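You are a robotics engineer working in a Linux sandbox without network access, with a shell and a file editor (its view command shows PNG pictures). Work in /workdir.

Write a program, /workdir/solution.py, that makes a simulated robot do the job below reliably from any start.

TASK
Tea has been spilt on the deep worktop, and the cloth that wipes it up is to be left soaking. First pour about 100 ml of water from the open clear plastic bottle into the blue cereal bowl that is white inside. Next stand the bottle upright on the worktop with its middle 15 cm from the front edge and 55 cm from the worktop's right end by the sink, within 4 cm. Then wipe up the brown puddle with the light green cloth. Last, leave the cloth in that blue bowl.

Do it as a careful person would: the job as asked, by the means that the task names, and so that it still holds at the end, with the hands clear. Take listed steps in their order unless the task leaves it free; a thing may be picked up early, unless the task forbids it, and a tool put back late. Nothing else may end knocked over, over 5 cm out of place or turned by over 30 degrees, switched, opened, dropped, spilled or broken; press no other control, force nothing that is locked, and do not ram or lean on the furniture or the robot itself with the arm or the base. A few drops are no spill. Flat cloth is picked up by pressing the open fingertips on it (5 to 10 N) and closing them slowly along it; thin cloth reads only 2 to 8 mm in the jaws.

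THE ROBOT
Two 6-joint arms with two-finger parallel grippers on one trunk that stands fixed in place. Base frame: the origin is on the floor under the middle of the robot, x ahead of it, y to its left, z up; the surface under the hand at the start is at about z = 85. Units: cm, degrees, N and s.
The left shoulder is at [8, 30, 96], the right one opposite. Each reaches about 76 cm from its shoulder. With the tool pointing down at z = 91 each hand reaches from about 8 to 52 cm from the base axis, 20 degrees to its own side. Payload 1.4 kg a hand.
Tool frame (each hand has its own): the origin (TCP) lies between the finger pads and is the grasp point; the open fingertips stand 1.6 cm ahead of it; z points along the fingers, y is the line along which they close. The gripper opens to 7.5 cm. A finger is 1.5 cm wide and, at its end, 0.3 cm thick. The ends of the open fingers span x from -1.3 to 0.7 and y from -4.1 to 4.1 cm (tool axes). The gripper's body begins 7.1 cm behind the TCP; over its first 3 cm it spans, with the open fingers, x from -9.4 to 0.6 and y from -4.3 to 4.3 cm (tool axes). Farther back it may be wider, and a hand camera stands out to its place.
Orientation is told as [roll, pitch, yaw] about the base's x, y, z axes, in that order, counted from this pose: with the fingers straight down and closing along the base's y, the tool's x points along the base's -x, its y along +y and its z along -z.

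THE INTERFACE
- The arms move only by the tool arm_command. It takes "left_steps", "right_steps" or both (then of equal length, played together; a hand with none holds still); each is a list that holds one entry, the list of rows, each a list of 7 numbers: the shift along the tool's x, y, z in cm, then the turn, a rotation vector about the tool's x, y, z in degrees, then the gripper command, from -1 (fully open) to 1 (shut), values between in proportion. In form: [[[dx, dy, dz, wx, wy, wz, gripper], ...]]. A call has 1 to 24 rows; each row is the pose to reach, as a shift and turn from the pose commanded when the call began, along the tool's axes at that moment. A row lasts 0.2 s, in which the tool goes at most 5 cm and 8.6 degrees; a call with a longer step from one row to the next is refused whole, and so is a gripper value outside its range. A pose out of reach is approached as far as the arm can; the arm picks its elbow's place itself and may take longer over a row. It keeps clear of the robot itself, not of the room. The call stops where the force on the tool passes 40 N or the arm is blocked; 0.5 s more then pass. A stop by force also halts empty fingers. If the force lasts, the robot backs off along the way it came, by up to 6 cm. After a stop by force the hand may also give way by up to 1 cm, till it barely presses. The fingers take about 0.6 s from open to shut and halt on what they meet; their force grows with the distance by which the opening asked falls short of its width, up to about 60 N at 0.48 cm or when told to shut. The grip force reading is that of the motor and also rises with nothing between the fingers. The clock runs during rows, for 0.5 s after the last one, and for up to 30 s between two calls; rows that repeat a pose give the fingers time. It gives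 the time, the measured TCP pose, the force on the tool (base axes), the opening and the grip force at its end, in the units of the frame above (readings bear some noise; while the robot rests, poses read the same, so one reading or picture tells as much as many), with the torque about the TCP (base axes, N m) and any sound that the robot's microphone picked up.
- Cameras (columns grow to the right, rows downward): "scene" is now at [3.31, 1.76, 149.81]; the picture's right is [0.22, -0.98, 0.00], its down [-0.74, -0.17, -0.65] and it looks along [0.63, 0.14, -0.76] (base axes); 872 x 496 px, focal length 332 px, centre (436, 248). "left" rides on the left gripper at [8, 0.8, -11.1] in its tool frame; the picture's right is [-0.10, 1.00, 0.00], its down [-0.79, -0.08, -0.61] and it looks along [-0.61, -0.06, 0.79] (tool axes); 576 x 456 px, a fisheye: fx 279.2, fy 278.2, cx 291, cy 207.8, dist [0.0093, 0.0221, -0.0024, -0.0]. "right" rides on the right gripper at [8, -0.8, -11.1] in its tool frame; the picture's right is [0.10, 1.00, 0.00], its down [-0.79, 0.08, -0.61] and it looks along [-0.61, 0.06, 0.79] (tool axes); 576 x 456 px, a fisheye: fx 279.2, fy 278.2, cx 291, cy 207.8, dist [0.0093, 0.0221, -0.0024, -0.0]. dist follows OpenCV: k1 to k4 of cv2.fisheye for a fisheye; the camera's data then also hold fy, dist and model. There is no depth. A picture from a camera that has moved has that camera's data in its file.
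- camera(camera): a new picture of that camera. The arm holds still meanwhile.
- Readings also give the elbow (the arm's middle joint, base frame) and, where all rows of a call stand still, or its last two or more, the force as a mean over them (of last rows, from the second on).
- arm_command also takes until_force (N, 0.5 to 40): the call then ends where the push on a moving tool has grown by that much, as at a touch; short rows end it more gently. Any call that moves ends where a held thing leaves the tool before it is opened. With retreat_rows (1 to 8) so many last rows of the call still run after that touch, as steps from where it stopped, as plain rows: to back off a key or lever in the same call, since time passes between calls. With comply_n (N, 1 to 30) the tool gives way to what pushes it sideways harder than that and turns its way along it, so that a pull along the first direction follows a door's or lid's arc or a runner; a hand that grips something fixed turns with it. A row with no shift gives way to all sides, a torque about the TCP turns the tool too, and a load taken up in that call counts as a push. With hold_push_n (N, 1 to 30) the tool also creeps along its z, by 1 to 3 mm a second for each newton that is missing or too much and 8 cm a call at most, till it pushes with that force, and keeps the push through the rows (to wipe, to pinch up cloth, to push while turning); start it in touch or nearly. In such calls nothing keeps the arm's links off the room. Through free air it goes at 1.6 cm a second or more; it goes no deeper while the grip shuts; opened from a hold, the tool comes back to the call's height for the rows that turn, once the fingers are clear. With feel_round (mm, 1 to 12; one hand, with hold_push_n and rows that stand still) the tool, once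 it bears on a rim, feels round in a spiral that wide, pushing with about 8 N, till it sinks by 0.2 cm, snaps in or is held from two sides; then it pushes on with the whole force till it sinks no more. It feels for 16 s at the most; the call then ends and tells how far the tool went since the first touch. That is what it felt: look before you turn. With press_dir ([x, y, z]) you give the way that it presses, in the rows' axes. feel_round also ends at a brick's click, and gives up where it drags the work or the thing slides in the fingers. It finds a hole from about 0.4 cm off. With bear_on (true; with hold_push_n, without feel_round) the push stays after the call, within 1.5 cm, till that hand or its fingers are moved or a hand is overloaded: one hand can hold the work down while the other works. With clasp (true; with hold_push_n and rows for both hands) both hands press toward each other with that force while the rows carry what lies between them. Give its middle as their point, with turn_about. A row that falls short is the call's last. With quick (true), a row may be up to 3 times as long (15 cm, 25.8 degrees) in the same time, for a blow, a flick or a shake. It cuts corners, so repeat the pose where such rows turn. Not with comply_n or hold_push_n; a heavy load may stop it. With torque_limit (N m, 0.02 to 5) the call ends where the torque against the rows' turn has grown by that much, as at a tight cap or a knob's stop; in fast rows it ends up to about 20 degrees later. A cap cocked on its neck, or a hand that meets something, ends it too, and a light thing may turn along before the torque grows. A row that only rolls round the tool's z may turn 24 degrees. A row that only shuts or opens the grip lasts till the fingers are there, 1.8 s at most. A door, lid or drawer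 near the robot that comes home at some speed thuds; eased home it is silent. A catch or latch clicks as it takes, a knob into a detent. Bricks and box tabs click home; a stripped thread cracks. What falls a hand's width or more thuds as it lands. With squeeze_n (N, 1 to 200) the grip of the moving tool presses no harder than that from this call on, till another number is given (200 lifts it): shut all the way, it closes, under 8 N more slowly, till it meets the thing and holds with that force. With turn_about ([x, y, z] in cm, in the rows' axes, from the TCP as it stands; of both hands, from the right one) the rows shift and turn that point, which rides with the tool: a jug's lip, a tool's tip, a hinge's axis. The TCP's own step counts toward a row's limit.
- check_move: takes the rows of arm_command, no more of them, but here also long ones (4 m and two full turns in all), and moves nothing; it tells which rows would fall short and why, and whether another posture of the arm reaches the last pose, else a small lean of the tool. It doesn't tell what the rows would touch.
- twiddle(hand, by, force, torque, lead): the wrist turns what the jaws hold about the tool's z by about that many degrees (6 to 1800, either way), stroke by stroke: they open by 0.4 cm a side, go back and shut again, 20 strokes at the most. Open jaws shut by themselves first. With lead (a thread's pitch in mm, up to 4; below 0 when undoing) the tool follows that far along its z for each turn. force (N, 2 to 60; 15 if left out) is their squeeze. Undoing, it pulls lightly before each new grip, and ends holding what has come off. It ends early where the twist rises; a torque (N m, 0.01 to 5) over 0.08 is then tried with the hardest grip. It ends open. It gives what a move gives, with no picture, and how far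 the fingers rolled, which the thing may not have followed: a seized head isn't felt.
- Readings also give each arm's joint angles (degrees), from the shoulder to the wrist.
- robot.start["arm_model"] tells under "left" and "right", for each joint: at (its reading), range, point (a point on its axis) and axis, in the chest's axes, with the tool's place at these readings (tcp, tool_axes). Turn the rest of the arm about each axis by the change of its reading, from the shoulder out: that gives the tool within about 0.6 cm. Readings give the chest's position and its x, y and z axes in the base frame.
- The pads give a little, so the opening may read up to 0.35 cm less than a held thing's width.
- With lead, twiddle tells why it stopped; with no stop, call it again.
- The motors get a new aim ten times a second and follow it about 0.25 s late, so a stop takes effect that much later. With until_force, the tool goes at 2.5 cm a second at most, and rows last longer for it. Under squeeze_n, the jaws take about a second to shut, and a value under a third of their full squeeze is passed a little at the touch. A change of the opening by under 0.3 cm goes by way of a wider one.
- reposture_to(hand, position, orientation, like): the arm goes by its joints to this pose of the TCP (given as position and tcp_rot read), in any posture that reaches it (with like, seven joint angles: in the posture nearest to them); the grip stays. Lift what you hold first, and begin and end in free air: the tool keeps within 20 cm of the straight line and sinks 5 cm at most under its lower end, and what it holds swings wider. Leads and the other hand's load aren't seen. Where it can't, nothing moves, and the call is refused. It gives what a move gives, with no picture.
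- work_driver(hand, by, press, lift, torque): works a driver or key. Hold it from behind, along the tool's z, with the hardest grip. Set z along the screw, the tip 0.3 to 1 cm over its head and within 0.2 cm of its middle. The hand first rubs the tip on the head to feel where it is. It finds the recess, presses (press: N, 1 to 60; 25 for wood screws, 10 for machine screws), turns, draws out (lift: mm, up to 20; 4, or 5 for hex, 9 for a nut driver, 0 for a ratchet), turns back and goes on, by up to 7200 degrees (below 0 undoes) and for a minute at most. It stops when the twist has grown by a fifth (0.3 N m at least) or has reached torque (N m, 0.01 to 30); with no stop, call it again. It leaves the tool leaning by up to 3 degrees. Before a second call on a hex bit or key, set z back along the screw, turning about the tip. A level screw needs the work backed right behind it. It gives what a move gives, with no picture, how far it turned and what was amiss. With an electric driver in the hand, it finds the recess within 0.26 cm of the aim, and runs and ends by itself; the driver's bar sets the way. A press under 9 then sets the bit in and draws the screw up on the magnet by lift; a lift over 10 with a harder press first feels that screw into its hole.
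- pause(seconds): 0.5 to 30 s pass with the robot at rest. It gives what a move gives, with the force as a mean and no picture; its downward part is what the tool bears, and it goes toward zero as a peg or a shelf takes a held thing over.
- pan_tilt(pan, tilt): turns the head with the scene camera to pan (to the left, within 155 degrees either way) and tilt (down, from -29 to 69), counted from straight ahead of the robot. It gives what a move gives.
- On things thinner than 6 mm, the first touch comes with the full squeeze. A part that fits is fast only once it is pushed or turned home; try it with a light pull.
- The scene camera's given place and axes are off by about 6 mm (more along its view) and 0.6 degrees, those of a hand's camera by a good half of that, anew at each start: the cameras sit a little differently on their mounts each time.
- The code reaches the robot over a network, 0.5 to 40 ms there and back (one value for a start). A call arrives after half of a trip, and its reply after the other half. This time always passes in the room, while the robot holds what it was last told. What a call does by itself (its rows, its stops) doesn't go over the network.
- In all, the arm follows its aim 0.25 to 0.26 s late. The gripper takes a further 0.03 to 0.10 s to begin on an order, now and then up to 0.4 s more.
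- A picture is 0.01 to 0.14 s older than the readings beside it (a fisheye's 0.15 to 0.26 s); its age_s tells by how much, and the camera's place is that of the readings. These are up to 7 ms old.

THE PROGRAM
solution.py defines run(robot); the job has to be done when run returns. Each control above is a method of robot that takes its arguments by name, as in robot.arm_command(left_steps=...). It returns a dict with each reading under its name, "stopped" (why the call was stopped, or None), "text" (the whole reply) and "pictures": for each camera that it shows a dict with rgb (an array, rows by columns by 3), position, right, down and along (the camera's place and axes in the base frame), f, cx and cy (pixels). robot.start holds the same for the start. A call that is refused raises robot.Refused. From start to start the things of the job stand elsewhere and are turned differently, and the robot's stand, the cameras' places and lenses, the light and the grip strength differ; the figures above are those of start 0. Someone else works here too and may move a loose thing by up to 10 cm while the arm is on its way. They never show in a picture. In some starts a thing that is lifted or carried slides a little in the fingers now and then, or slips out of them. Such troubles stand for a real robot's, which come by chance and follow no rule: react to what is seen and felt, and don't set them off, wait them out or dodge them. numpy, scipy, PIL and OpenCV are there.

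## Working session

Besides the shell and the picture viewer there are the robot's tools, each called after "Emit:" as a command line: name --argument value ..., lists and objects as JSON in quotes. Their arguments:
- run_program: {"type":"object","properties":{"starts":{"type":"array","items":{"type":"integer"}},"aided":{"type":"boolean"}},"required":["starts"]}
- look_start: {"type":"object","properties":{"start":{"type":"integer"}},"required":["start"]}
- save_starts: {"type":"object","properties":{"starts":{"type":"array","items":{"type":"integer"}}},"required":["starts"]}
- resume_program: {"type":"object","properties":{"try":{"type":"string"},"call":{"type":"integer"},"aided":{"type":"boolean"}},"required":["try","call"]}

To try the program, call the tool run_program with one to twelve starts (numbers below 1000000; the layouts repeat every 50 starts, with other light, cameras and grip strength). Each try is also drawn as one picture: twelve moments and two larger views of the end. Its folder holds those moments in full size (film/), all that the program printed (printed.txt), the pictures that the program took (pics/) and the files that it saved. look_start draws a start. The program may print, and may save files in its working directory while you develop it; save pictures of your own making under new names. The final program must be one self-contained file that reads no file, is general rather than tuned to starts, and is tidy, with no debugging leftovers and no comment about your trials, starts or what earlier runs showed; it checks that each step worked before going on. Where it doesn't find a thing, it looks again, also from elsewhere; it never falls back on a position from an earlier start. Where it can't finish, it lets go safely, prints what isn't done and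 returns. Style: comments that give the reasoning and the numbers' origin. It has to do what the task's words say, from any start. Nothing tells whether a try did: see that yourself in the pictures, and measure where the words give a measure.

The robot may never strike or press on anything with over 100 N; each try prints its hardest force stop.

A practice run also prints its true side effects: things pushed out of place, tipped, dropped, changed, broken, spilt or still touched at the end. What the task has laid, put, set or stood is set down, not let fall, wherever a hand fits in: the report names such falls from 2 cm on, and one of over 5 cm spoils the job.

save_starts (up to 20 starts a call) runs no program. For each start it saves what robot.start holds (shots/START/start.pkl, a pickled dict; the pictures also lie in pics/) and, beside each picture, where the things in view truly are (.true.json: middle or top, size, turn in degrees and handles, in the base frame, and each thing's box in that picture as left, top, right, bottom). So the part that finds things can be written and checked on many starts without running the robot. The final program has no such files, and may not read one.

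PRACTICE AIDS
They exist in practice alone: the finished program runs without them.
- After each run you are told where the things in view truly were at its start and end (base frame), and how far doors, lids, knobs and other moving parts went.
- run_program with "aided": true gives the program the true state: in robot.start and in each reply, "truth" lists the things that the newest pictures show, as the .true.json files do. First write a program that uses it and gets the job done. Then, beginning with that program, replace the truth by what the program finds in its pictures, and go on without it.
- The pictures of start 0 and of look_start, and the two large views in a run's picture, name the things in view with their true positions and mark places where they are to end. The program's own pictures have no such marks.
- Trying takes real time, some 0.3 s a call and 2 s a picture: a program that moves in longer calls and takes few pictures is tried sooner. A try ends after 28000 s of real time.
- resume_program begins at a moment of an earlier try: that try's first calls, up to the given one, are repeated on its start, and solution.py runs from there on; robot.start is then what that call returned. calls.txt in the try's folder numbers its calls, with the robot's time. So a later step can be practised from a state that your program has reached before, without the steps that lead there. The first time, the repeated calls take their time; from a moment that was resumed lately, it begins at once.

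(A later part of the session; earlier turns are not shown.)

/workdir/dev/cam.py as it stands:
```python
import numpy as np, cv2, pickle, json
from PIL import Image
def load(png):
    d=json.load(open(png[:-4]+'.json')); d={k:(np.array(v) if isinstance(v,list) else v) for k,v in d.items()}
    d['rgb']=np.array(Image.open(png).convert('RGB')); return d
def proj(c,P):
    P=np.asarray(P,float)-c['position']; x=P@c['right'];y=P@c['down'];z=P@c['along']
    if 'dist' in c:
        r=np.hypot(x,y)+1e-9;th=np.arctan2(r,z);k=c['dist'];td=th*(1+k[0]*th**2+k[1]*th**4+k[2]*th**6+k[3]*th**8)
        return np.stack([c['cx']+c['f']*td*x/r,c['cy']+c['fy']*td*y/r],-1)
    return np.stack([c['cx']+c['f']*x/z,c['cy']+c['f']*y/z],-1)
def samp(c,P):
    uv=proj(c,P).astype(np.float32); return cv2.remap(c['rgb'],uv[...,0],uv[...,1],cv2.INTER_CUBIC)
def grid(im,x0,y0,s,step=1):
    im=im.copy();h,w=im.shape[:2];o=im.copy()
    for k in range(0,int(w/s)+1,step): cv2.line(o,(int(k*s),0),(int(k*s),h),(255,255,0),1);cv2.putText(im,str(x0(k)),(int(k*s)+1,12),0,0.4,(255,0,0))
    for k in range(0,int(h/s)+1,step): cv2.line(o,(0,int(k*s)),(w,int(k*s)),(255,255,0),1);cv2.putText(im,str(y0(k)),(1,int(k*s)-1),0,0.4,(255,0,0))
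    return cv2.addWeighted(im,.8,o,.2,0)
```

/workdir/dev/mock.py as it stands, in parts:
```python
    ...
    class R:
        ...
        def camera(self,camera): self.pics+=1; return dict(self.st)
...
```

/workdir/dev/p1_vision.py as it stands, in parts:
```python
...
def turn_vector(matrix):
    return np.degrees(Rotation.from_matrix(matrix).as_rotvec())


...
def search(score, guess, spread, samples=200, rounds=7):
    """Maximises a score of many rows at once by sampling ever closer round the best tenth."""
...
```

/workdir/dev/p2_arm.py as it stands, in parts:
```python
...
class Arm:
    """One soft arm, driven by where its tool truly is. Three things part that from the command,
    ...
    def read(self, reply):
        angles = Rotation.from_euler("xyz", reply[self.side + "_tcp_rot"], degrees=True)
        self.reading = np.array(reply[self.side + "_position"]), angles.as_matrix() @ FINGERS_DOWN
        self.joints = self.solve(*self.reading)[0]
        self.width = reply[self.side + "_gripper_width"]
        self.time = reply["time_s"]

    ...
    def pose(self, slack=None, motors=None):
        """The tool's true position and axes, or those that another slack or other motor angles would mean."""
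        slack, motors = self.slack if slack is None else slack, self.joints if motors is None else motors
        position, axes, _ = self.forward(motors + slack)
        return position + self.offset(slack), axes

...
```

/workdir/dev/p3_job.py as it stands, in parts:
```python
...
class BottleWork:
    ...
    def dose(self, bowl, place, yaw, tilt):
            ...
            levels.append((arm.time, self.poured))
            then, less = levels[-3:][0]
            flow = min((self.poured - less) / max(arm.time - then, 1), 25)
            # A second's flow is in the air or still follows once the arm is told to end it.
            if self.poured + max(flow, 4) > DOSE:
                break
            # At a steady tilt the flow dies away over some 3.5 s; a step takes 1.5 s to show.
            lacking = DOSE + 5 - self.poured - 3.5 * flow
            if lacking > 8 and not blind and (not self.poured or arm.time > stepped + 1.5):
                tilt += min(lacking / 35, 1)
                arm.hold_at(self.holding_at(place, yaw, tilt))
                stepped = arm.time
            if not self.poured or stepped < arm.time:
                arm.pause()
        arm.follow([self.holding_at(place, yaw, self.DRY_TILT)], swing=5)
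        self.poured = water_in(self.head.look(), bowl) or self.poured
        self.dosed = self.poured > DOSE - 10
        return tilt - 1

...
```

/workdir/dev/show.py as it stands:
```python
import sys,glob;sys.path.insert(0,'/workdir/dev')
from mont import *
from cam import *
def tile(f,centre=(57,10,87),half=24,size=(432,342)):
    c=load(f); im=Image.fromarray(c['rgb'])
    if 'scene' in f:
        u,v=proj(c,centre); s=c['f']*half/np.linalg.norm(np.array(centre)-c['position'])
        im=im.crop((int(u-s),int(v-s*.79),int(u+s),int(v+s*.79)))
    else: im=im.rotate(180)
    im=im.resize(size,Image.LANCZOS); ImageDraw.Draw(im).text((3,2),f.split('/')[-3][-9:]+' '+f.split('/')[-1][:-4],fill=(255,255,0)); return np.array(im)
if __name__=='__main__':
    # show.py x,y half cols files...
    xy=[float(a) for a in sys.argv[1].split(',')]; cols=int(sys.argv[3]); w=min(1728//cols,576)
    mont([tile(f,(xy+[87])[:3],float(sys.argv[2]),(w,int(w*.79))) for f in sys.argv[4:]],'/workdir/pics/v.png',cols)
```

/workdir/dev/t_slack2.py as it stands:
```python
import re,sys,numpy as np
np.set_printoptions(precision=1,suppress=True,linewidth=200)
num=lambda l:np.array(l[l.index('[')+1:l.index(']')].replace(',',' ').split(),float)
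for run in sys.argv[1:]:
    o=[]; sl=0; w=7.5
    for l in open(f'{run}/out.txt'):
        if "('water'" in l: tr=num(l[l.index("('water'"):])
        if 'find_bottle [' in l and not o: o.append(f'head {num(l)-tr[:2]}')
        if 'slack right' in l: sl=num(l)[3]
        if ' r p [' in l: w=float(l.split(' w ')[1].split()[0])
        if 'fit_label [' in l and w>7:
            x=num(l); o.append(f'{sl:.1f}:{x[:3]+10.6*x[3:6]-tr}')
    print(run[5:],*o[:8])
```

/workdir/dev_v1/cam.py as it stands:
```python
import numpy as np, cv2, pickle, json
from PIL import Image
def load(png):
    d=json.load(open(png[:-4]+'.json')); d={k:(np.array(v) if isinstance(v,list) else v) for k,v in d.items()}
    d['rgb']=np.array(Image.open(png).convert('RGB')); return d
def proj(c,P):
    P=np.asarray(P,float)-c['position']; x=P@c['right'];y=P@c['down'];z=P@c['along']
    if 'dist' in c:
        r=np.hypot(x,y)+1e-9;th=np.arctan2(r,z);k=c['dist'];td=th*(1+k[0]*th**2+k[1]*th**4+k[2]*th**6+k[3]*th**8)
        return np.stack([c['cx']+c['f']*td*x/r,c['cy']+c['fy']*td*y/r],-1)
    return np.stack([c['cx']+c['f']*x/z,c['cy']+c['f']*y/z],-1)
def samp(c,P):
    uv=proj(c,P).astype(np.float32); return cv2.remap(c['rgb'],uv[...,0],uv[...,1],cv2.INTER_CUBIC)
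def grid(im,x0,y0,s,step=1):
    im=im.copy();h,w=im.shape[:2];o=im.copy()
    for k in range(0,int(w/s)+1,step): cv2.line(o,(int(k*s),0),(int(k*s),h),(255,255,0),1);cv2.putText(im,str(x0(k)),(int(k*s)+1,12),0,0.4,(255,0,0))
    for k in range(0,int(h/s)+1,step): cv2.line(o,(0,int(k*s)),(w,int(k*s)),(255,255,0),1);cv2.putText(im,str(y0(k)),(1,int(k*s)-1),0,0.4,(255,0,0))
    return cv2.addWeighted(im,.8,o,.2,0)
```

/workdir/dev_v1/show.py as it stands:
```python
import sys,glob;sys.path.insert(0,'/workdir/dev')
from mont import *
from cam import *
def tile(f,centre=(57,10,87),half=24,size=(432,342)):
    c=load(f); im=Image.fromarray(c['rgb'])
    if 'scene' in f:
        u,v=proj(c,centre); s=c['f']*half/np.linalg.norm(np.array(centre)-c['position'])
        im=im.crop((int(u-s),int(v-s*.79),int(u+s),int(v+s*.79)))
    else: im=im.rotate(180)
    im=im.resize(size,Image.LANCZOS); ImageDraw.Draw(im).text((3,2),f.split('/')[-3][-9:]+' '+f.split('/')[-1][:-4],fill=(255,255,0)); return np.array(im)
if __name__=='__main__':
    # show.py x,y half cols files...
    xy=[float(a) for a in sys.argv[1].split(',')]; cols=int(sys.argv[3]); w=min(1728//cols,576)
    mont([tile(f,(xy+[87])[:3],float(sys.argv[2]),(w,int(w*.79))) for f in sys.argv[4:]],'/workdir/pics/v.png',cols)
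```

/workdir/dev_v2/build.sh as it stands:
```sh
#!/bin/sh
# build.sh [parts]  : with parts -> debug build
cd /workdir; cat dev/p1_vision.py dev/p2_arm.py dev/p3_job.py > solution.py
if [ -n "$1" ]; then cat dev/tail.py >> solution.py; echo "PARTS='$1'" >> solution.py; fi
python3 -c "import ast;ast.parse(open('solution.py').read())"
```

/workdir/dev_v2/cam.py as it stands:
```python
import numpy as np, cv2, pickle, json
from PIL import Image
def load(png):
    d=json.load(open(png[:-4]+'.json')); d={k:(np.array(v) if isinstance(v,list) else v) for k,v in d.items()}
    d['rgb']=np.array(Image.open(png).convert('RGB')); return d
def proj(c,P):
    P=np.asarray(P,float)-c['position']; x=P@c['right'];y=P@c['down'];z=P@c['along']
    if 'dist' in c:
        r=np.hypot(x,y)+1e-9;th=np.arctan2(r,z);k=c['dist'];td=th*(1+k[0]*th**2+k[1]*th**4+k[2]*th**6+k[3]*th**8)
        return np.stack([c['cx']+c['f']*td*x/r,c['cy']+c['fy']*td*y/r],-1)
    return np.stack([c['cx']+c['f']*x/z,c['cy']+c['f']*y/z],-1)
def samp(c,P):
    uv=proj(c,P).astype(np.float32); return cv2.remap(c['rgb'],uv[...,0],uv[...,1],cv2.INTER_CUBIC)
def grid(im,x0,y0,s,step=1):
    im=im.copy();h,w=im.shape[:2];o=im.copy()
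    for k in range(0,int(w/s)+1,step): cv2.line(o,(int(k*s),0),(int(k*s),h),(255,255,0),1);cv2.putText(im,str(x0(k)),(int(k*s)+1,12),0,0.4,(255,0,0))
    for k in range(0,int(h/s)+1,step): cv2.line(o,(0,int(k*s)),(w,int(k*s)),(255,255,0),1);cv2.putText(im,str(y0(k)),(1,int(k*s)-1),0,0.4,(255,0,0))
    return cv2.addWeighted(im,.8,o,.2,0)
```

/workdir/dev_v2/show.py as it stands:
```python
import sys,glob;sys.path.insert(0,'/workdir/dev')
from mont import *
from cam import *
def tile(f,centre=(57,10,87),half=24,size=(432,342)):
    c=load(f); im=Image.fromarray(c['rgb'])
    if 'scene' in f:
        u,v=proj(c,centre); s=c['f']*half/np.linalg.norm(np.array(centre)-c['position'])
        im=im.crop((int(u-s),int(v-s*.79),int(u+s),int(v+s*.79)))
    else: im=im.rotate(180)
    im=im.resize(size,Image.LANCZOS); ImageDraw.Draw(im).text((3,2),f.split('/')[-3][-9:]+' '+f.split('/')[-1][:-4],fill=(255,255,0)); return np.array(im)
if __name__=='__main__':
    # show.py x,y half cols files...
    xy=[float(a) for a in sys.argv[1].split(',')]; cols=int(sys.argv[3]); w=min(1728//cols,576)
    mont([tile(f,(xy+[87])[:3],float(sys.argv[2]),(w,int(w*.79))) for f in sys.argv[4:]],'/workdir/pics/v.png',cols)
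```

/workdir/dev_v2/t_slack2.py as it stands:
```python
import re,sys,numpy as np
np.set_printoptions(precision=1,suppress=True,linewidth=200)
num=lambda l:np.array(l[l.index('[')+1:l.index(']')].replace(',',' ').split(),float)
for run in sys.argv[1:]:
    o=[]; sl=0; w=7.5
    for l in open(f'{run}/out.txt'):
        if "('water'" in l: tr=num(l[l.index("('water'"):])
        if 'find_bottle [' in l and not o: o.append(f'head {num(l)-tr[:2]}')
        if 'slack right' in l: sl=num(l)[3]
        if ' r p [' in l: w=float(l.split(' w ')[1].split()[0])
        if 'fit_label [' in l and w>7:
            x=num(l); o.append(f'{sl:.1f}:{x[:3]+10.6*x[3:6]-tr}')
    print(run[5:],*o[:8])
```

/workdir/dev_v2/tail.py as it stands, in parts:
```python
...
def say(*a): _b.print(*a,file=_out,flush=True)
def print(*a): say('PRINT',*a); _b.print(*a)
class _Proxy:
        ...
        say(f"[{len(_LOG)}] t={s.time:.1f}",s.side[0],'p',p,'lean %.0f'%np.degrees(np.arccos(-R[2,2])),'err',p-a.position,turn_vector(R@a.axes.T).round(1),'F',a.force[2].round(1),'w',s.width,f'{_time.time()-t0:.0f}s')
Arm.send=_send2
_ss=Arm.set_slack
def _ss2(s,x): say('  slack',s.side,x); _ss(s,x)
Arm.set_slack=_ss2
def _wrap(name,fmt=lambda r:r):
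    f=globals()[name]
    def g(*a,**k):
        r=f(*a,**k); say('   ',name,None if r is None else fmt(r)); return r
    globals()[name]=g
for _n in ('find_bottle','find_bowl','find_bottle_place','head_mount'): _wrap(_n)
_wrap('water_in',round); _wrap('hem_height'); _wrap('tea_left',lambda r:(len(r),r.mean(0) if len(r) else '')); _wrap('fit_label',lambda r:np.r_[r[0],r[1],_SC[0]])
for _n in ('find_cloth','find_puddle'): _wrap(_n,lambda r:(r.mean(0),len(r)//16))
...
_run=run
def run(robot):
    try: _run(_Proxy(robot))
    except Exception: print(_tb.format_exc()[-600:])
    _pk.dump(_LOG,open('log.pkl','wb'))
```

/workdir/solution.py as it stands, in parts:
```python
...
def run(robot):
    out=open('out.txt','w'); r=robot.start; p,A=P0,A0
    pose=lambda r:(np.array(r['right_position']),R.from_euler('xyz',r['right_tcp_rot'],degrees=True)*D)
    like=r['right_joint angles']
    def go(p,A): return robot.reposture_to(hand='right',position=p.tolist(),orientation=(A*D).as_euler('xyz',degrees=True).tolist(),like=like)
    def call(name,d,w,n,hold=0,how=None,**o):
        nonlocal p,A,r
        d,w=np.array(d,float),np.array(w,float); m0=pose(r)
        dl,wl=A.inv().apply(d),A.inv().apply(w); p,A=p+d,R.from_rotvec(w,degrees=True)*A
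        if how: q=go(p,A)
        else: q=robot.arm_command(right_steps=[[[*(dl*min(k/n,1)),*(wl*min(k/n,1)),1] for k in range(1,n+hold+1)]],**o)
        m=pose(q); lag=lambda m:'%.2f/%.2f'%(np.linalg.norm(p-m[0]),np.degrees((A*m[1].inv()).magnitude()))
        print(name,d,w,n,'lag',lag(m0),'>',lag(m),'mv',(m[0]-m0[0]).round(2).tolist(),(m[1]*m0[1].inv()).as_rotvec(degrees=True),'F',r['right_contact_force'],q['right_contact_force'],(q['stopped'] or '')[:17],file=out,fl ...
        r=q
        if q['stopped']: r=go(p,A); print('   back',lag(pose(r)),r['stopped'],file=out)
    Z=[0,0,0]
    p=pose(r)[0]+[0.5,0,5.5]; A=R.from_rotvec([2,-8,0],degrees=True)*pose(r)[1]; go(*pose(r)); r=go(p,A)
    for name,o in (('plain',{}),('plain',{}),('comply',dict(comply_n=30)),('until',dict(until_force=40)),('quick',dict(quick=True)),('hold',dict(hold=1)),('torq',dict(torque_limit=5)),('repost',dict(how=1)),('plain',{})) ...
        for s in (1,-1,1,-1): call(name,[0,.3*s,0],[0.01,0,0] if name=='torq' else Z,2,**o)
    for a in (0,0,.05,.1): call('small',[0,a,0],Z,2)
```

```bash
cd /workdir && cat > dev/ed.py <<'E'
def edit(path,pairs):
    s=open(path).read()
    for a,b in pairs:
        assert s.count(a)==1,(path,a,s.count(a)); s=s.replace(a,b)
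    open(path,'w').write(s)
def between(path,a,b):
    s=open(path).read(); return s[s.index(a):s.index(b,s.index(a))]
P1,P2,P3='dev/p1_vision.py','dev/p2_arm.py','dev/p3_job.py'
E
python3 - <<'E'
exec(open('dev/ed.py').read())
edit(P3,[('''            if not self.poured or stepped < arm.time:
''','''            else:
'''),("(not self.poured or arm.time > stepped + 1.5):","arm.time > stepped + (1.5 if self.poured else 0):")])
edit('dev/tail.py',[("Arm.send=_send2\n",'''Arm.send=_send2
_ha=Arm.hold_at
def _ha2(s,a):
    _ha(s,a); p,R=s.pose(); say(f"[{len(_LOG)}] t={s.time:.1f} nudge",s.side[0],p-a.position,turn_vector(R@a.axes.T).round(1),[(e[2]['stopped'] or '')[:60] for e in _LOG[-2:] if e[2]['stopped']] or '')
Arm.hold_at=_ha2
_wi=water_in
def water_in(v,b):
    if 'r' in PARTS: _P[0]._r.camera(camera='right')
    return _wi(v,b)
_P=[]
'''),("    try: _run(_Proxy(robot))","    _P.append(_Proxy(robot)); _pk.dump(robot.start,open('start.pkl','wb'))\n    try: _run(_P[0])")])
E
python3 dev/mock.py 0 30 && dev/build.sh r
```

```text
Done, with 100 ml in the bowl.
0 time 102 calls 46 pics 47 worst 0.01 right [ 35.75 -29.1   98.39] cpu 1.4 (0, 70) (0, 55) (1.0, 30) 7 (5.0, 2, 30)
Done, with 100 ml in the bowl.
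30 time 104 calls 46 pics 47 worst 0.01 right [ 35.73 -29.05  98.39] cpu 1.8 (0, 70) (0, 73) (1.0, 50) 7 (5.0, 2, 48)
```

Emit:
run_program --starts '[17,28,27,10,22,30]' --aided true

```text
start 17: the program ran to its end; ended at 157 s after 189 calls; force stops 0; side effects: none; picture: runs/014_start17/film.png
truly, at the start (base frame, cm): water bottle middle [66.8, -27.3, 95.6], turned 84.0 degrees; cereal bowl middle [58.1, -2.2, 88.4], turned -172.0 degrees; deep worktop top [75.0, -1.0, 85.0], turned -90.0 degrees; light green cloth middle [67.8, 14.9, 86.2], its own corners [[71.5, 22.6, 85.4], [75.4, 16.4, 85.3], [71.4, 19.2, 86.7], [73.8, 21.0, 85.3]], 31% lying open; lid middle [43.0, -10.0, 85.6], turned -90.0 degrees; mug middle [67.5, -42.5, 89.7], turned 110.0 degrees; top left drawer middle [58.1, 49.0, 68.3], slid to 0.0 (shut 0.0, open 42.0); bin handle middle [73.6, 38.0, 94.6], turned to -0.0 degrees (shut 0.0, open 147.0); bin pedal middle [75.3, 38.0, 87.1], turned to -0.0 degrees (shut 0.0, open 7.0); top right drawer middle [58.1, -3.0, 68.3], slid to 0.0 (shut 0.0, open 42.0); teaspoon middle [68.5, -53.5, 85.7], turned -5.0 degrees; milk jug middle [78.5, -47.5, 90.0], turned 10.0 degrees; kitchen scale tare button middle [80.9, -39.0, 86.9], slid to -0.0 (shut 0.0, open 0.2); bin liner middle [80.9, 37.8, 102.0]; pedal bin middle [83.5, 38.0, 98.6], turned -90.0 degrees
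truly, at the end (base frame, cm): water bottle middle [49.4, -25.5, 95.6], turned 87.0 degrees; cereal bowl middle [58.1, -2.2, 88.4], turned -172.0 degrees; deep worktop top [75.0, -1.0, 85.0], turned -90.0 degrees; light green cloth middle [57.7, -1.3, 88.4], its own corners [[60.9, -1.4, 86.1], [63.9, -3.2, 88.7], [60.7, 1.1, 88.9], [61.3, -0.1, 86.7]], 17% lying open; mug middle [67.5, -42.5, 89.7], turned 110.0 degrees; top left drawer middle [58.1, 49.0, 68.3], slid to 0.0 (shut 0.0, open 42.0); lid middle [43.0, -10.0, 85.6], turned -90.0 degrees; bin handle middle [73.6, 38.0, 94.6], turned to -0.0 degrees (shut 0.0, open 147.0); bin pedal middle [75.3, 38.0, 87.1], turned to -0.0 degrees (shut 0.0, open 7.0); teaspoon middle [68.5, -53.5, 85.7], turned -5.0 degrees; measuring jug middle [68.5, -68.5, 92.2], turned -90.0 degrees; spray bottle middle [68.5, 68.5, 98.5], turned -110.0 degrees
truly, parts that move: top left drawer slides from 0 (shut) to 420 (open) mm: 0 at the start, 0 to 0 on the way, 0 at the end; bin handle turns from 0 (shut) to 147 (open) degrees: -0 at the start, -0 to -0 on the way, -0 at the end; bin pedal turns from 0 (shut) to 7 (open) degrees: -0 at the start, -0 to -0 on the way, -0 at the end; top right drawer slides from 0 (shut) to 420 (open) mm: 0 at the start, 0 to 0 on the way, 0 at the end; kitchen scale tare button slides from 0 (shut) to 2 (open) mm: -0 at the start, -0 to -0 on the way, -0 at the end; soap dispenser pump slides from 0 (shut) to 13 (open) mm: -0 at the start, -0 to -0 on the way, -0 at the end; kettle switch turns from 0 (shut) to 14 (open) degrees: 0 at the start, 0 to 0 on the way, 0 at the end; kettle lid turns from 0 (shut) to 82 (open) degrees: -0 at the start, -0 to -0 on the way, -0 at the end
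Done, with 216 ml in the bowl.

start 28: the program ran to its end; ended at 150 s after 163 calls; force stops 0; side effects: none; picture: runs/014_start28/film.png
truly, at the start (base frame, cm): water bottle middle [63.5, -15.6, 95.6], turned 1.0 degrees; cereal bowl middle [52.3, 3.2, 88.4], turned 19.0 degrees; deep worktop top [70.0, 4.0, 85.0], turned -90.0 degrees; light green cloth middle [62.8, 19.9, 86.2], its own corners [[66.5, 27.6, 85.4], [70.4, 21.4, 85.3], [66.4, 24.2, 86.7], [68.8, 26.0, 85.3]], 31% lying open; mug middle [62.5, -37.5, 89.7], turned 110.0 degrees; lid middle [38.0, -5.0, 85.6], turned -90.0 degrees; bin handle middle [68.6, 43.0, 94.6], turned to -0.0 degrees (shut 0.0, open 147.0); teaspoon middle [63.5, -48.5, 85.7], turned -5.0 degrees; bin pedal middle [70.3, 43.0, 87.1], turned to -0.0 degrees (shut 0.0, open 7.0); top left drawer middle [53.1, 54.0, 68.3], slid to 0.0 (shut 0.0, open 42.0); milk jug middle [73.5, -42.5, 90.0], turned 10.0 degrees; top right drawer middle [53.1, 2.0, 68.3], slid to 0.0 (shut 0.0, open 42.0); bin liner middle [75.9, 42.8, 102.0]; pedal bin middle [78.5, 43.0, 98.6], turned -90.0 degrees; measuring jug middle [63.5, -63.5, 92.2], turned -90.0 degrees; kettle switch middle [75.4, -54.0, 88.8], turned to 0.0 degrees (shut 0.0, open 14.0)
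truly, at the end (base frame, cm): water bottle middle [44.5, -19.9, 95.6], turned 2.0 degrees; cereal bowl middle [52.3, 3.2, 88.4], turned 19.0 degrees; deep worktop top [70.0, 4.0, 85.0], turned -90.0 degrees; light green cloth middle [52.1, 3.8, 88.7], its own corners [[55.7, 3.2, 86.3], [58.2, 2.8, 88.9], [55.5, 6.4, 89.4], [56.3, 5.0, 87.2]], 17% lying open; mug middle [62.5, -37.5, 89.7], turned 110.0 degrees; bin handle middle [68.6, 43.0, 94.6], turned to -0.0 degrees (shut 0.0, open 147.0); teaspoon middle [63.5, -48.5, 85.7], turned -5.0 degrees; measuring jug middle [63.5, -63.5, 92.2], turned -90.0 degrees; bin pedal middle [70.3, 43.0, 87.1], turned to -0.0 degrees (shut 0.0, open 7.0); top left drawer middle [53.1, 54.0, 68.3], slid to 0.0 (shut 0.0, open 42.0); bin liner middle [75.9, 42.8, 102.0]; milk jug middle [73.5, -42.5, 90.0], turned 10.0 degrees; lid middle [38.0, -5.0, 85.6], turned -90.0 degrees; pedal bin middle [78.5, 43.0, 98.6], turned -90.0 degrees; spray bottle middle [63.5, 73.5, 98.5], turned -110.0 degrees
truly, parts that move: bin handle turns from 0 (shut) to 147 (open) degrees: -0 at the start, -0 to -0 on the way, -0 at the end; bin pedal turns from 0 (shut) to 7 (open) degrees: -0 at the start, -0 to -0 on the way, -0 at the end; top left drawer slides from 0 (shut) to 420 (open) mm: 0 at the start, 0 to 0 on the way, 0 at the end; top right drawer slides from 0 (shut) to 420 (open) mm: 0 at the start, 0 to 0 on the way, 0 at the end; kettle switch turns from 0 (shut) to 14 (open) degrees: 0 at the start, 0 to 0 on the way, 0 at the end; kitchen scale tare button slides from 0 (shut) to 2 (open) mm: -0 at the start, -0 to -0 on the way, -0 at the end; soap dispenser pump slides from 0 (shut) to 13 (open) mm: -0 at the start, -0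 to -0 on the way, -0 at the end; pedal bin lid turns from 0 (shut) to 76 (open) degrees: -0 at the start, -0 to -0 on the way, -0 at the end
Done, with 90 ml in the bowl.

start 27: the program ran to its end; ended at 145 s after 173 calls; force stops 0; side effects: none; picture: runs/014_start27/film.png
truly, at the start (base frame, cm): water bottle middle [57.7, -18.1, 95.6], turned 21.0 degrees; cereal bowl middle [61.7, 1.3, 88.4], turned -169.0 degrees; deep worktop top [75.0, 4.0, 85.0], turned -90.0 degrees; light green cloth middle [67.8, 19.9, 86.2], its own corners [[71.5, 27.6, 85.4], [75.4, 21.4, 85.3], [71.4, 24.2, 86.7], [73.8, 26.0, 85.3]], 31% lying open; lid middle [43.0, -5.0, 85.6], turned -90.0 degrees; mug middle [67.5, -37.5, 89.7], turned 110.0 degrees; teaspoon middle [68.5, -48.5, 85.7], turned -5.0 degrees; top left drawer middle [58.1, 54.0, 68.3], slid to 0.0 (shut 0.0, open 42.0); bin handle middle [73.6, 43.0, 94.6], turned to -0.0 degrees (shut 0.0, open 147.0); bin pedal middle [75.3, 43.0, 87.1], turned to -0.0 degrees (shut 0.0, open 7.0); top right drawer middle [58.1, 2.0, 68.3], slid to 0.0 (shut 0.0, open 42.0); milk jug middle [78.5, -42.5, 90.0], turned 10.0 degrees; kitchen scale tare button middle [80.9, -34.0, 86.9], slid to -0.0 (shut 0.0, open 0.2); measuring jug middle [68.5, -63.5, 92.2], turned -90.0 degrees; bin liner middle [80.9, 42.8, 102.0]
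truly, at the end (base frame, cm): water bottle middle [49.5, -20.0, 95.6], turned 22.0 degrees; cereal bowl middle [61.7, 1.3, 88.4], turned -169.0 degrees; light green cloth middle [61.3, 1.6, 88.7], its own corners [[65.8, 1.3, 86.9], [68.1, 1.4, 90.6], [63.9, 4.9, 89.2], [66.0, 3.2, 87.5]], 17% lying open; mug middle [67.5, -37.5, 89.7], turned 110.0 degrees; bin handle middle [73.6, 43.0, 94.6], turned to -0.0 degrees (shut 0.0, open 147.0); top left drawer middle [58.1, 54.0, 68.3], slid to 0.0 (shut 0.0, open 42.0); teaspoon middle [68.5, -48.5, 85.7], turned -5.0 degrees; measuring jug middle [68.5, -63.5, 92.2], turned -90.0 degrees; bin pedal middle [75.3, 43.0, 87.1], turned to -0.0 degrees (shut 0.0, open 7.0); lid middle [43.0, -5.0, 85.6], turned -90.0 degrees
truly, parts that move: top left drawer slides from 0 (shut) to 420 (open) mm: 0 at the start, 0 to 0 on the way, 0 at the end; bin handle turns from 0 (shut) to 147 (open) degrees: -0 at the start, -0 to -0 on the way, -0 at the end; bin pedal turns from 0 (shut) to 7 (open) degrees: -0 at the start, -0 to -0 on the way, -0 at the end; top right drawer slides from 0 (shut) to 420 (open) mm: 0 at the start, 0 to 0 on the way, 0 at the end; kitchen scale tare button slides from 0 (shut) to 2 (open) mm: -0 at the start, -0 to -0 on the way, -0 at the end; soap dispenser pump slides from 0 (shut) to 13 (open) mm: -0 at the start, -0 to -0 on the way, -0 at the end; pedal bin lid turns from 0 (shut) to 76 (open) degrees: -0 at the start, -0 to -0 on the way, -0 at the end; middle right drawer slides from 0 (shut) to 420 (open) mm: 0 at the start, 0 to 0 on the way, 0 at the end
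Done, with 100 ml in the bowl.

start 10: the program ran to its end; ended at 150 s after 170 calls; force stops 0; side effects: none; picture: runs/014_start10/film.png
truly, at the start (base frame, cm): water bottle middle [65.2, -35.1, 95.6], turned -151.0 degrees; cereal bowl middle [54.8, -8.9, 88.4], turned -86.0 degrees; deep worktop top [70.0, -6.0, 85.0], turned -90.0 degrees; light green cloth middle [62.8, 9.9, 86.2], its own corners [[66.5, 17.6, 85.4], [70.4, 11.4, 85.3], [66.4, 14.2, 86.7], [68.8, 16.0, 85.3]], 31% lying open; lid middle [38.0, -15.0, 85.6], turned -90.0 degrees; top left drawer middle [53.1, 44.0, 68.3], slid to 0.0 (shut 0.0, open 42.0); mug middle [62.5, -47.5, 89.7], turned 110.0 degrees; bin handle middle [68.6, 33.0, 94.6], turned to -0.0 degrees (shut 0.0, open 147.0); bin pedal middle [70.3, 33.0, 87.1], turned to -0.0 degrees (shut 0.0, open 7.0); top right drawer middle [53.1, -8.0, 68.3], slid to 0.0 (shut 0.0, open 42.0); bin liner middle [75.9, 32.8, 102.0]; teaspoon middle [63.5, -58.5, 85.7], turned -5.0 degrees; kitchen scale tare button middle [75.9, -44.0, 86.9], slid to -0.0 (shut 0.0, open 0.2); pedal bin middle [78.5, 33.0, 98.6], turned -90.0 degrees; milk jug middle [73.5, -52.5, 90.0], turned 10.0 degrees; soap dispenser middle [79.0, -17.5, 91.8], turned 0.0 degrees
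truly, at the end (base frame, cm): water bottle middle [45.1, -30.3, 95.6], turned -148.0 degrees; cereal bowl middle [54.8, -8.9, 88.4], turned -86.0 degrees; deep worktop top [70.0, -6.0, 85.0], turned -90.0 degrees; light green cloth middle [54.9, -8.4, 88.8], its own corners [[57.8, -7.7, 86.1], [61.5, -8.9, 91.6], [57.7, -5.3, 89.5], [58.4, -6.8, 87.0]], 18% lying open; mug middle [62.5, -47.5, 89.7], turned 110.0 degrees; lid middle [38.0, -15.0, 85.6], turned -90.0 degrees; top left drawer middle [53.1, 44.0, 68.3], slid to 0.0 (shut 0.0, open 42.0); bin handle middle [68.6, 33.0, 94.6], turned to -0.0 degrees (shut 0.0, open 147.0); spray bottle middle [63.5, 63.5, 98.5], turned -110.0 degrees; teaspoon middle [63.5, -58.5, 85.7], turned -5.0 degrees; bin pedal middle [70.3, 33.0, 87.1], turned to -0.0 degrees (shut 0.0, open 7.0); spray bottle trigger middle [64.8, 66.9, 107.5], turned to -0.0 degrees (shut 0.0, open 20.0); milk jug middle [73.5, -52.5, 90.0], turned 10.0 degrees; measuring jug middle [63.5, -73.5, 92.2], turned -90.0 degrees; bin liner middle [75.9, 32.8, 102.0]; pedal bin middle [78.5, 33.0, 98.6], turned -90.0 degrees
truly, parts that move: top left drawer slides from 0 (shut) to 420 (open) mm: 0 at the start, 0 to 0 on the way, 0 at the end; bin handle turns from 0 (shut) to 147 (open) degrees: -0 at the start, -0 to -0 on the way, -0 at the end; bin pedal turns from 0 (shut) to 7 (open) degrees: -0 at the start, -0 to -0 on the way, -0 at the end; top right drawer slides from 0 (shut) to 420 (open) mm: 0 at the start, 0 to 0 on the way, 0 at the end; kitchen scale tare button slides from 0 (shut) to 2 (open) mm: -0 at the start, -0 to -0 on the way, -0 at the end; soap dispenser pump slides from 0 (shut) to 13 (open) mm: -0 at the start,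 -0 to -0 on the way, -0 at the end; spray bottle trigger turns from 0 (shut) to 20 (open) degrees: -0 at the start, -0 to -0 on the way, -0 at the end; kettle switch turns from 0 (shut) to 14 (open) degrees: 0 at the start, 0 to 0 on the way, 0 at the end
Done, with 93 ml in the bowl.

start 22: the program ran to its end; ended at 152 s after 174 calls; force stops 0; side effects: none; picture: runs/014_start22/film.png
truly, at the start (base frame, cm): water bottle middle [69.6, -13.4, 95.6], turned -56.0 degrees; cereal bowl middle [50.8, 0.8, 88.4], turned 177.0 degrees; deep worktop top [75.0, -1.0, 85.0], turned -90.0 degrees; light green cloth middle [67.8, 14.9, 86.2], its own corners [[71.5, 22.6, 85.4], [75.4, 16.4, 85.3], [71.4, 19.2, 86.7], [73.8, 21.0, 85.3]], 31% lying open; lid middle [43.0, -10.0, 85.6], turned -90.0 degrees; mug middle [67.5, -42.5, 89.7], turned 110.0 degrees; top left drawer middle [58.1, 49.0, 68.3], slid to 0.0 (shut 0.0, open 42.0); bin handle middle [73.6, 38.0, 94.6], turned to -0.0 degrees (shut 0.0, open 147.0); bin pedal middle [75.3, 38.0, 87.1], turned to -0.0 degrees (shut 0.0, open 7.0); top right drawer middle [58.1, -3.0, 68.3], slid to 0.0 (shut 0.0, open 42.0); teaspoon middle [68.5, -53.5, 85.7], turned -5.0 degrees; milk jug middle [78.5, -47.5, 90.0], turned 10.0 degrees; kitchen scale tare button middle [80.9, -39.0, 86.9], slid to -0.0 (shut 0.0, open 0.2); bin liner middle [80.9, 37.8, 102.0]; pedal bin middle [83.5, 38.0, 98.6], turned -90.0 degrees
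truly, at the end (base frame, cm): water bottle middle [49.8, -25.0, 95.6], turned -65.0 degrees; cereal bowl middle [50.8, 0.8, 88.4], turned 177.0 degrees; deep worktop top [75.0, -1.0, 85.0], turned -90.0 degrees; light green cloth middle [50.1, 1.8, 88.7], its own corners [[53.9, 3.4, 87.0], [56.7, 0.3, 88.9], [53.4, 3.4, 89.3], [53.8, 5.8, 88.7]], 19% lying open; mug middle [67.5, -42.5, 89.7], turned 110.0 degrees; top left drawer middle [58.1, 49.0, 68.3], slid to 0.0 (shut 0.0, open 42.0); lid middle [43.0, -10.0, 85.6], turned -90.0 degrees; bin handle middle [73.6, 38.0, 94.6], turned to -0.0 degrees (shut 0.0, open 147.0); teaspoon middle [68.5, -53.5, 85.7], turned -5.0 degrees; bin pedal middle [75.3, 38.0, 87.1], turned to -0.0 degrees (shut 0.0, open 7.0); measuring jug middle [68.5, -68.5, 92.2], turned -90.0 degrees; spray bottle middle [68.5, 68.5, 98.5], turned -110.0 degrees
truly, parts that move: top left drawer slides from 0 (shut) to 420 (open) mm: 0 at the start, 0 to 0 on the way, 0 at the end; bin handle turns from 0 (shut) to 147 (open) degrees: -0 at the start, -0 to -0 on the way, -0 at the end; bin pedal turns from 0 (shut) to 7 (open) degrees: -0 at the start, -0 to -0 on the way, -0 at the end; top right drawer slides from 0 (shut) to 420 (open) mm: 0 at the start, 0 to 0 on the way, 0 at the end; kitchen scale tare button slides from 0 (shut) to 2 (open) mm: -0 at the start, -0 to -0 on the way, -0 at the end; soap dispenser pump slides from 0 (shut) to 13 (open) mm: -0 at the start, -0 to -0 on the way, -0 at the end; pedal bin lid turns from 0 (shut) to 76 (open) degrees: -0 at the start, -0 to -0 on the way, -0 at the end; spray bottle trigger turns from 0 (shut) to 20 (open) degrees: -0 at the start, -0 to -0 on the way, -0 at the end
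Done, with 111 ml in the bowl.

start 30: the program ran to its end; ended at 151 s after 166 calls; force stops 0; side effects: none; picture: runs/014_start30/film.png
truly, at the start (base frame, cm): water bottle middle [63.8, -15.3, 95.6], turned -52.0 degrees; cereal bowl middle [68.4, 4.4, 88.4], turned 93.0 degrees; deep worktop top [80.0, 4.0, 85.0], turned -90.0 degrees; light green cloth middle [72.8, 19.9, 86.2], its own corners [[76.5, 27.6, 85.4], [80.4, 21.4, 85.3], [76.4, 24.2, 86.7], [78.8, 26.0, 85.3]], 31% lying open; lid middle [48.0, -5.0, 85.6], turned -90.0 degrees; mug middle [72.5, -37.5, 89.7], turned 110.0 degrees; top left drawer middle [63.1, 54.0, 68.3], slid to 0.0 (shut 0.0, open 42.0); teaspoon middle [73.5, -48.5, 85.7], turned -5.0 degrees; bin handle middle [78.6, 43.0, 94.6], turned to -0.0 degrees (shut 0.0, open 147.0); top right drawer middle [63.1, 2.0, 68.3], slid to 0.0 (shut 0.0, open 42.0); bin pedal middle [80.3, 43.0, 87.1], turned to -0.0 degrees (shut 0.0, open 7.0); milk jug middle [83.5, -42.5, 90.0], turned 10.0 degrees
truly, at the end (base frame, cm): water bottle middle [55.1, -20.1, 95.6], turned -55.0 degrees; cereal bowl middle [68.4, 4.4, 88.4], turned 93.0 degrees; light green cloth middle [67.9, 4.8, 88.6], its own corners [[72.2, 4.3, 86.7], [74.9, 4.8, 91.0], [71.0, 8.2, 88.9], [72.1, 6.0, 86.9]], 18% lying open; mug middle [72.5, -37.5, 89.7], turned 110.0 degrees; top left drawer middle [63.1, 54.0, 68.3], slid to 0.0 (shut 0.0, open 42.0); bin handle middle [78.6, 43.0, 94.6], turned to -0.0 degrees (shut 0.0, open 147.0); lid middle [48.0, -5.0, 85.6], turned -90.0 degrees
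truly, parts that move: top left drawer slides from 0 (shut) to 420 (open) mm: 0 at the start, 0 to 0 on the way, 0 at the end; bin handle turns from 0 (shut) to 147 (open) degrees: -0 at the start, -0 to -0 on the way, -0 at the end; top right drawer slides from 0 (shut) to 420 (open) mm: 0 at the start, 0 to 0 on the way, 0 at the end; bin pedal turns from 0 (shut) to 7 (open) degrees: -0 at the start, -0 to -0 on the way, -0 at the end; kitchen scale tare button slides from 0 (shut) to 2 (open) mm: -0 at the start, -0 to -0 on the way, -0 at the end; soap dispenser pump slides from 0 (shut) to 13 (open) mm: -0 at the start, -0 to -0 on the way, -0 at the end; hand vacuum power button slides from 0 (shut) to 2 (open) mm: -0 at the start, -0 to -0 on the way, -0 at the end; pedal bin lid turns from 0 (shut) to 76 (open) degrees: -0 at the start, -0 to -0 on the way, -0 at the end
Done, with 97 ml in the bowl.
```

```bash
cd /workdir; cat > dev/brief.py <<'E'
import sys,re
for run in sys.argv[1:]:
    o=[];tilt='';x=[]
    for l in open(f'{run}/out.txt'):
        m=re.search(r"\('water', \[.*?\], (\d+)\)",l)
        if m: tilt=m.group(1)
        if 'water_in' in l: o.append((f'<{tilt}>' if tilt else '')+l.split()[-1]); tilt=''
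        if 'nudge' in l and o: o.append('^')
        if 'PRINT' in l or 'stopped' in l or 'None' in l and 'pic' not in l or 'tea_left' in l: x.append(' '.join(l.split())[:110])
    print(run[5:],*o); print('    ',*x,sep=' | ')
E
python3 dev/brief.py runs/014_start*; python3 dev/t_slack2.py runs/014_start*; ls runs/014_start17/pics | grep png | sed -n '24,60p' | tr '\n' ' '
```

```text
014_start10 <75>0 ^ <75>0 0 ^ <77>0 <77>0 ^ <78>0 0 ^ <79>0 0 ^ <80>0 <80>0 ^ <81>0 23 27 <81>33 ^ <82>32 43 <82>54 63 <82>66 ^ 64 80 93 <61>93 ^
     | [35] t=33.4 nudge r [-0.06 -0.13 -2.04] [-0.1 2.6 0.3] ['stopped in row 4 (right hand): the arm was blocked; t | [39] t=37.7 nudge r [ 0.06 -0.25 -2.34] [0. 3.2 0.2] ['stopped in row 7 (right hand): the arm was blocked; the | [43] t=44.5 nudge r [ 0.3 -0.39 -0.75] [-0.1 1.4 -0.1] ['stopped in row 14 (right hand): the arm was blocked;  | [48] t=48.0 nudge r [ 0.29 -0.33 -0.92] [-0.3 1.6 -0. ] ['stopped in row 3 (right hand): the arm was blocked;  | [51] t=51.4 nudge r [-0.02 -0.04 0.06] [-0. -0. -0.1] ['stopped in row 4 (right hand): the arm was blocked; th | tea_left (0, '') | PRINT Done, with 93 ml in the bowl.
014_start17 <75>0 ^ <76>0 0 ^ <77>0 <77>0 ^ <78>0 0 ^ <79>0 0 ^ <80>0 <80>0 ^ <81>0 0 ^ <82>0 <82>0 ^ <84>0 0 ^ <85>0 0 ^ <85>0 0 ^ <87>0 0 ^ <88>0 0 ^ <89>0 0 ^ <63>0 ^ <89>206 <62>0 ^ ^
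     | tea_left (0, '') | PRINT Done, with 216 ml in the bowl.
014_start22 <75>0 ^ <75>0 0 ^ <77>0 <77>0 ^ <78>0 0 ^ <79>0 0 ^ <80>0 0 ^ <81>0 0 ^ <82>23 42 45 ^ <82>49 63 64 ^ <83>68 74 73 ^ 79 84 84 85 <83>98 <61>111
     | tea_left (0, '') | PRINT Done, with 111 ml in the bowl.
014_start27 <76>0 ^ <77>0 <77>0 ^ <78>0 0 ^ <79>0 0 ^ <80>0 0 ^ <81>0 0 ^ <82>23 36 40 ^ <83>49 <83>60 70 74 77 82 84 84 ^ <83>85 85 85 ^ 87 <62>100
     | tea_left (0, '') | PRINT Done, with 100 ml in the bowl.
014_start28 <75>0 ^ <76>0 0 ^ <77>0 0 ^ <78>0 0 ^ <79>0 0 ^ <80>0 0 ^ <81>0 <81>0 ^ <82>0 23 40 54 57 ^ <82>58 61 <82>64 ^ <83>73 93 <61>90 ^
     | tea_left (0, '') | PRINT Done, with 90 ml in the bowl.
014_start30 <76>0 ^ <77>0 0 ^ <78>0 0 ^ <79>0 0 ^ <80>0 0 ^ <81>23 27 23 ^ <82>39 39 54 ^ <83>63 66 73 77 79 <83>82 85 <83>84 97 <63>97
     | tea_left (0, '') | PRINT Done, with 97 ml in the bowl.
014_start10 head [ 0.9 -0.3] 0.0:[-1.1 -0.4  4.5] 6.2:[ 0.2 -0.2  0. ] 6.2:[ 0.6 -0.3  0.2]
014_start17 head [ 0.8 -0.5] 0.0:[0.2 0.3 0.3] 0.6:[0.4 0.1 0. ] 0.4:[0.4 0.  0. ]
014_start22 head [ 0.8 -0.1] 0.0:[-0.7  0.5  2.6] 3.5:[0.  0.1 0.1] 3.8:[0.5 0.2 0.1]
014_start27 head [ 0.3 -0.1] 0.0:[0.1 0.2 0.2] 0.3:[0.4 0.1 0. ] 0.3:[0.8 0.4 0.2]
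014_start28 head [ 0.5 -0.1] 0.0:[-0.2  0.3  1.2] 1.7:[0.2 0.  0.1] 1.9:[0.6 0.2 0.1]
014_start30 head [0.8 0.1] 0.0:[-0.1  0.4  1. ] 1.4:[0.1 0.  0. ] 1.5:[ 0.3 -0.1  0. ]
057_scene.png 058_right.png 060_scene.png 061_right.png 063_scene.png 064_right.png 066_scene.png 067_right.png 069_scene.png 070_right.png 072_scene.png 073_right.png 075_scene.png 076_right.png 078_scene.png 079_right.png 081_scene.png 082_right.png 084_scene.png 085_right.png 087_scene.png 088_right.png 090_scene.png 091_right.png 093_scene.png 094_right.png 096_scene.png 097_right.png 099_scene.png 100_right.png 102_scene.png 103_right.png 105_scene.png 106_right.png 108_scene.png 109_right.png 111_scene.png 
```

```bash
cd /workdir && cat > dev/t_block3.py <<'E'
import pickle,sys,numpy as np
from scipy.spatial.transform import Rotation as R
np.set_printoptions(precision=1,suppress=True,linewidth=200)
D=R.from_matrix(np.diag([-1.,1,-1]))
for run in sys.argv[1:]:
    s=pickle.load(open(f'{run}/start.pkl','rb')); L=pickle.load(open(f'{run}/log.pkl','rb'))
    pose=lambda r,k:(np.array(r[k+'_position']),R.from_euler('xyz',r[k+'_tcp_rot'],degrees=True)*D)
    C={k:pose(s,k) for k in ('left','right')}; out=[]
    for i,(n,kw,r) in enumerate(L):
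        if n=='reposture_to': C[kw['hand']]=(np.array(kw['position']),R.from_euler('xyz',kw['orientation'],degrees=True)*D)
        if n!='arm_command': continue
        k='left' if 'left_steps' in kw else 'right'; rows=np.array(kw[k+'_steps'][0]); p,A=C[k]
        C[k]=(p+A.apply(rows[-1,:3]),A*R.from_rotvec(rows[-1,3:6],degrees=True)); q=L[i+1][2] if r['stopped'] else r; m=pose(q,k)
        d=C[k][0]-m[0]; a=(C[k][1]*m[1].inv()).as_rotvec(degrees=True); N=np.linalg.norm
        t0=[e[2]['time_s'] for e in L[:i] if 'time_s' in e[2]]
        if N(d)>3.5: out.append(f"{i+1}{k[0]} {N(d):.1f}/{N(a):.1f} f{-d@q[k+'_contact_force']/N(d):.1f} dt{r['time_s']-t0[-1]-.2*len(rows):.1f}"+('!!' if r['stopped'] else ''))
    print(run[5:],'; '.join(out))
E
python3 dev/t_block3.py runs/014_start{10,22,30,27}
```

```text
014_start10 33r 5.0/8.0 f6.2 dt0.7; 34r 6.8/10.2 f6.6 dt1.0!!; 38r 7.1/10.9 f7.9 dt1.2!!; 41r 4.6/8.3 f3.3 dt0.6; 42r 5.2/9.1 f6.1 dt1.0!!; 47r 5.3/9.1 f6.6 dt1.2!!; 50r 4.9/8.7 f5.3 dt1.0!!; 97r 5.0/7.5 f6.9 dt0.6; 102r 4.2/6.8 f4.0 dt0.7; 126l 5.6/8.0 f10.8 dt0.5; 127l 5.9/9.6 f7.9 dt2.2; 128l 4.5/9.6 f4.5 dt0.8; 129l 4.1/9.0 f9.2 dt0.5; 131l 3.6/5.0 f7.9 dt0.6
014_start22 33r 5.4/8.0 f5.5 dt0.7; 34r 7.0/9.5 f10.5 dt0.6; 37r 6.4/8.8 f6.6 dt0.7; 39r 4.8/8.7 f1.6 dt0.7; 40r 4.1/7.6 f1.0 dt0.5; 44r 3.9/7.6 f5.6 dt0.8; 45r 3.9/7.4 f2.4 dt0.5; 99r 4.8/7.1 f7.6 dt0.7; 104r 4.1/6.5 f4.2 dt0.8; 127l 6.2/8.9 f10.7 dt0.6; 128l 6.3/9.5 f3.6 dt2.5; 129l 4.5/8.9 f7.3 dt0.7
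014_start30 32r 5.3/8.2 f7.8 dt0.7; 33r 6.1/9.0 f8.0 dt0.6; 36r 6.1/9.2 f7.8 dt0.7; 38r 4.4/7.3 f13.3 dt0.6; 39r 4.5/7.6 f1.6 dt0.6; 43r 4.6/7.8 f1.5 dt0.7; 45r 4.5/7.9 f2.1 dt0.5; 93r 6.2/7.8 f5.9 dt0.6; 98r 5.5/7.6 f9.1 dt0.7; 99r 3.8/6.8 f3.4 dt0.6; 121l 6.1/8.7 f10.2 dt0.5; 122l 6.1/9.1 f6.9 dt0.8; 123l 5.0/9.5 f8.9 dt0.7; 124l 4.3/8.3 f10.6 dt0.5; 125l 4.3/7.7 f5.9 dt0.7; 126l 4.0/6.2 f1.4 dt0.5
014_start27 33r 5.2/8.4 f3.7 dt0.7; 34r 5.4/8.6 f6.2 dt0.5; 37r 5.5/8.7 f7.6 dt0.7; 39r 4.2/7.2 f1.4 dt0.6; 40r 4.3/7.6 f2.5 dt0.7; 44r 4.2/7.5 f0.4 dt0.7; 46r 4.4/7.7 f3.4 dt0.5; 98r 5.4/7.4 f6.2 dt0.6; 103r 4.6/6.6 f1.8 dt0.7; 126l 5.8/8.4 f5.2 dt0.5; 127l 6.1/9.5 f8.1 dt1.8; 128l 4.6/8.9 f9.2 dt0.6; 129l 4.1/8.2 f7.1 dt0.6; 131l 3.6/6.2 f3.7 dt0.5
```

```bash
cd /workdir && P=runs/014_start17/pics; python3 dev/show.py 58,-2,90 13 4 $P/094_right.png $P/100_right.png $P/106_right.png $P/112_right.png $P/093_scene.png $P/099_scene.png $P/105_scene.png $P/111_scene.png
```

```text
(no output)
```

View /workdir/pics/v.png

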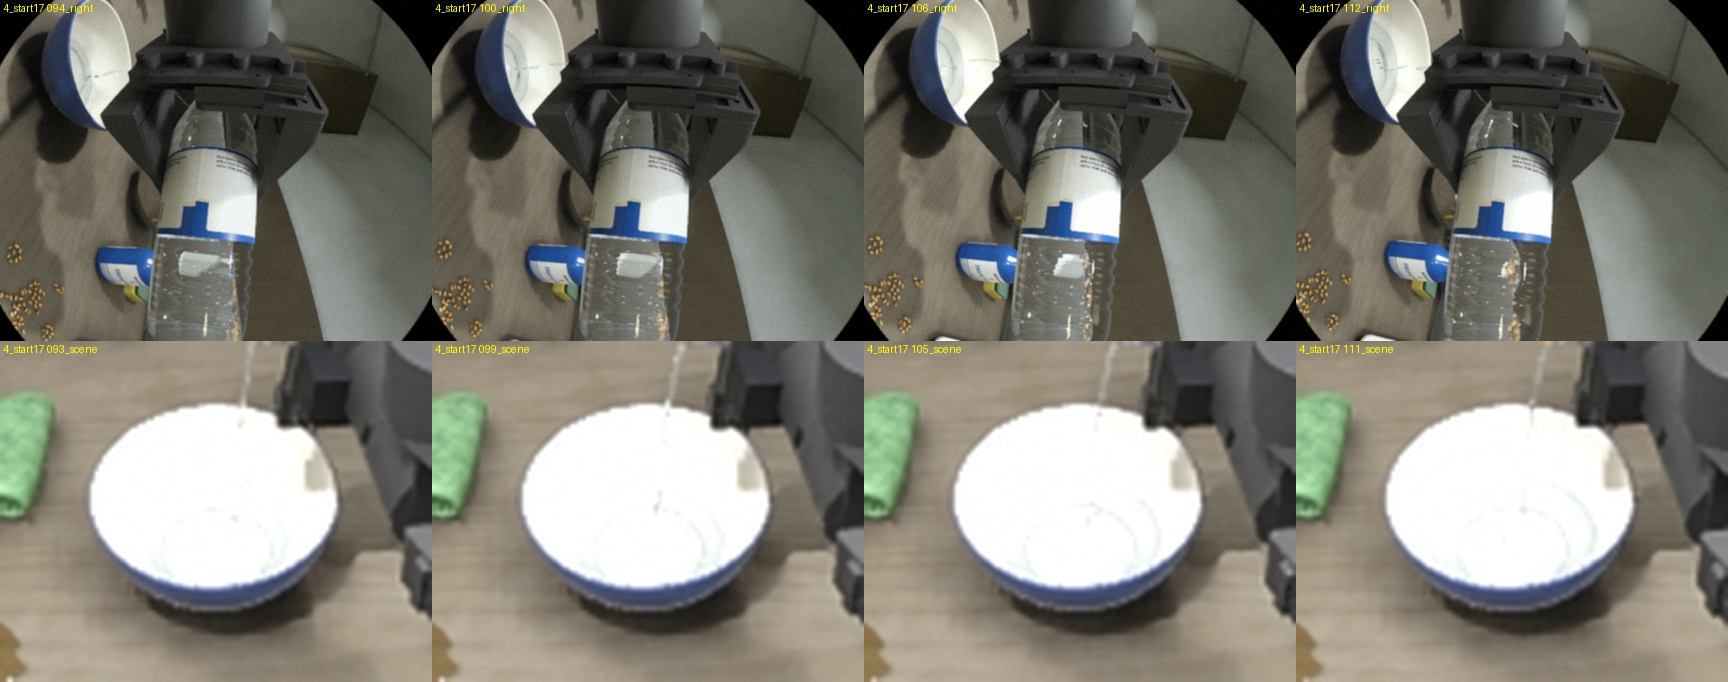

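```bash
cd /workdir && python3 - <<'E'
import pickle
L=pickle.load(open('runs/014_start10/log.pkl','rb')); kw=L[38][1]; print(L[38][0],kw)
s=open('runs/013_start22/solution.py').read()
s=s[:s.index("    Z=[0,0,0]\n")]+f'''    Z=[0,0,0]; p=np.array({kw['position']}); A=R.from_euler('xyz',{kw['orientation']},degrees=True)*D
    for name,o in (('plain',{{}}),('comply',dict(comply_n=30)),('quick',dict(quick=True)),('hold',dict(hold=5)),('repost',dict(how=1))):
        for d in ([0,0,3],[-6,0,0],[6,0,-3]): call(name,d,Z,4,**o)
        for w in ([-20,0,0],[20,0,0]): call(name,Z,w,4,**o)
    call('repost',[-15,0,0],Z,1,how=1); call('repost',Z,[-50,0,0],1,how=1)
'''
s=s.replace("'F',r['right_contact_force'],q['right_contact_force']","'dt %.1f'%(q['time_s']-r['time_s'])")
open('solution.py','w').write(s)
E
```

```text
reposture_to {'hand': 'right', 'position': [65.24950228040758, -35.946063191384326, 112.97507297569538], 'orientation': [-10.782527082630157, -84.25307992649958, 5.4771792403605], 'like': [-5.63897034735084, 23.36056101941179, 0.0, 89.10480019148483, -2.1829527823344037, 89.65032618261336, -1.056214799439982]}
```

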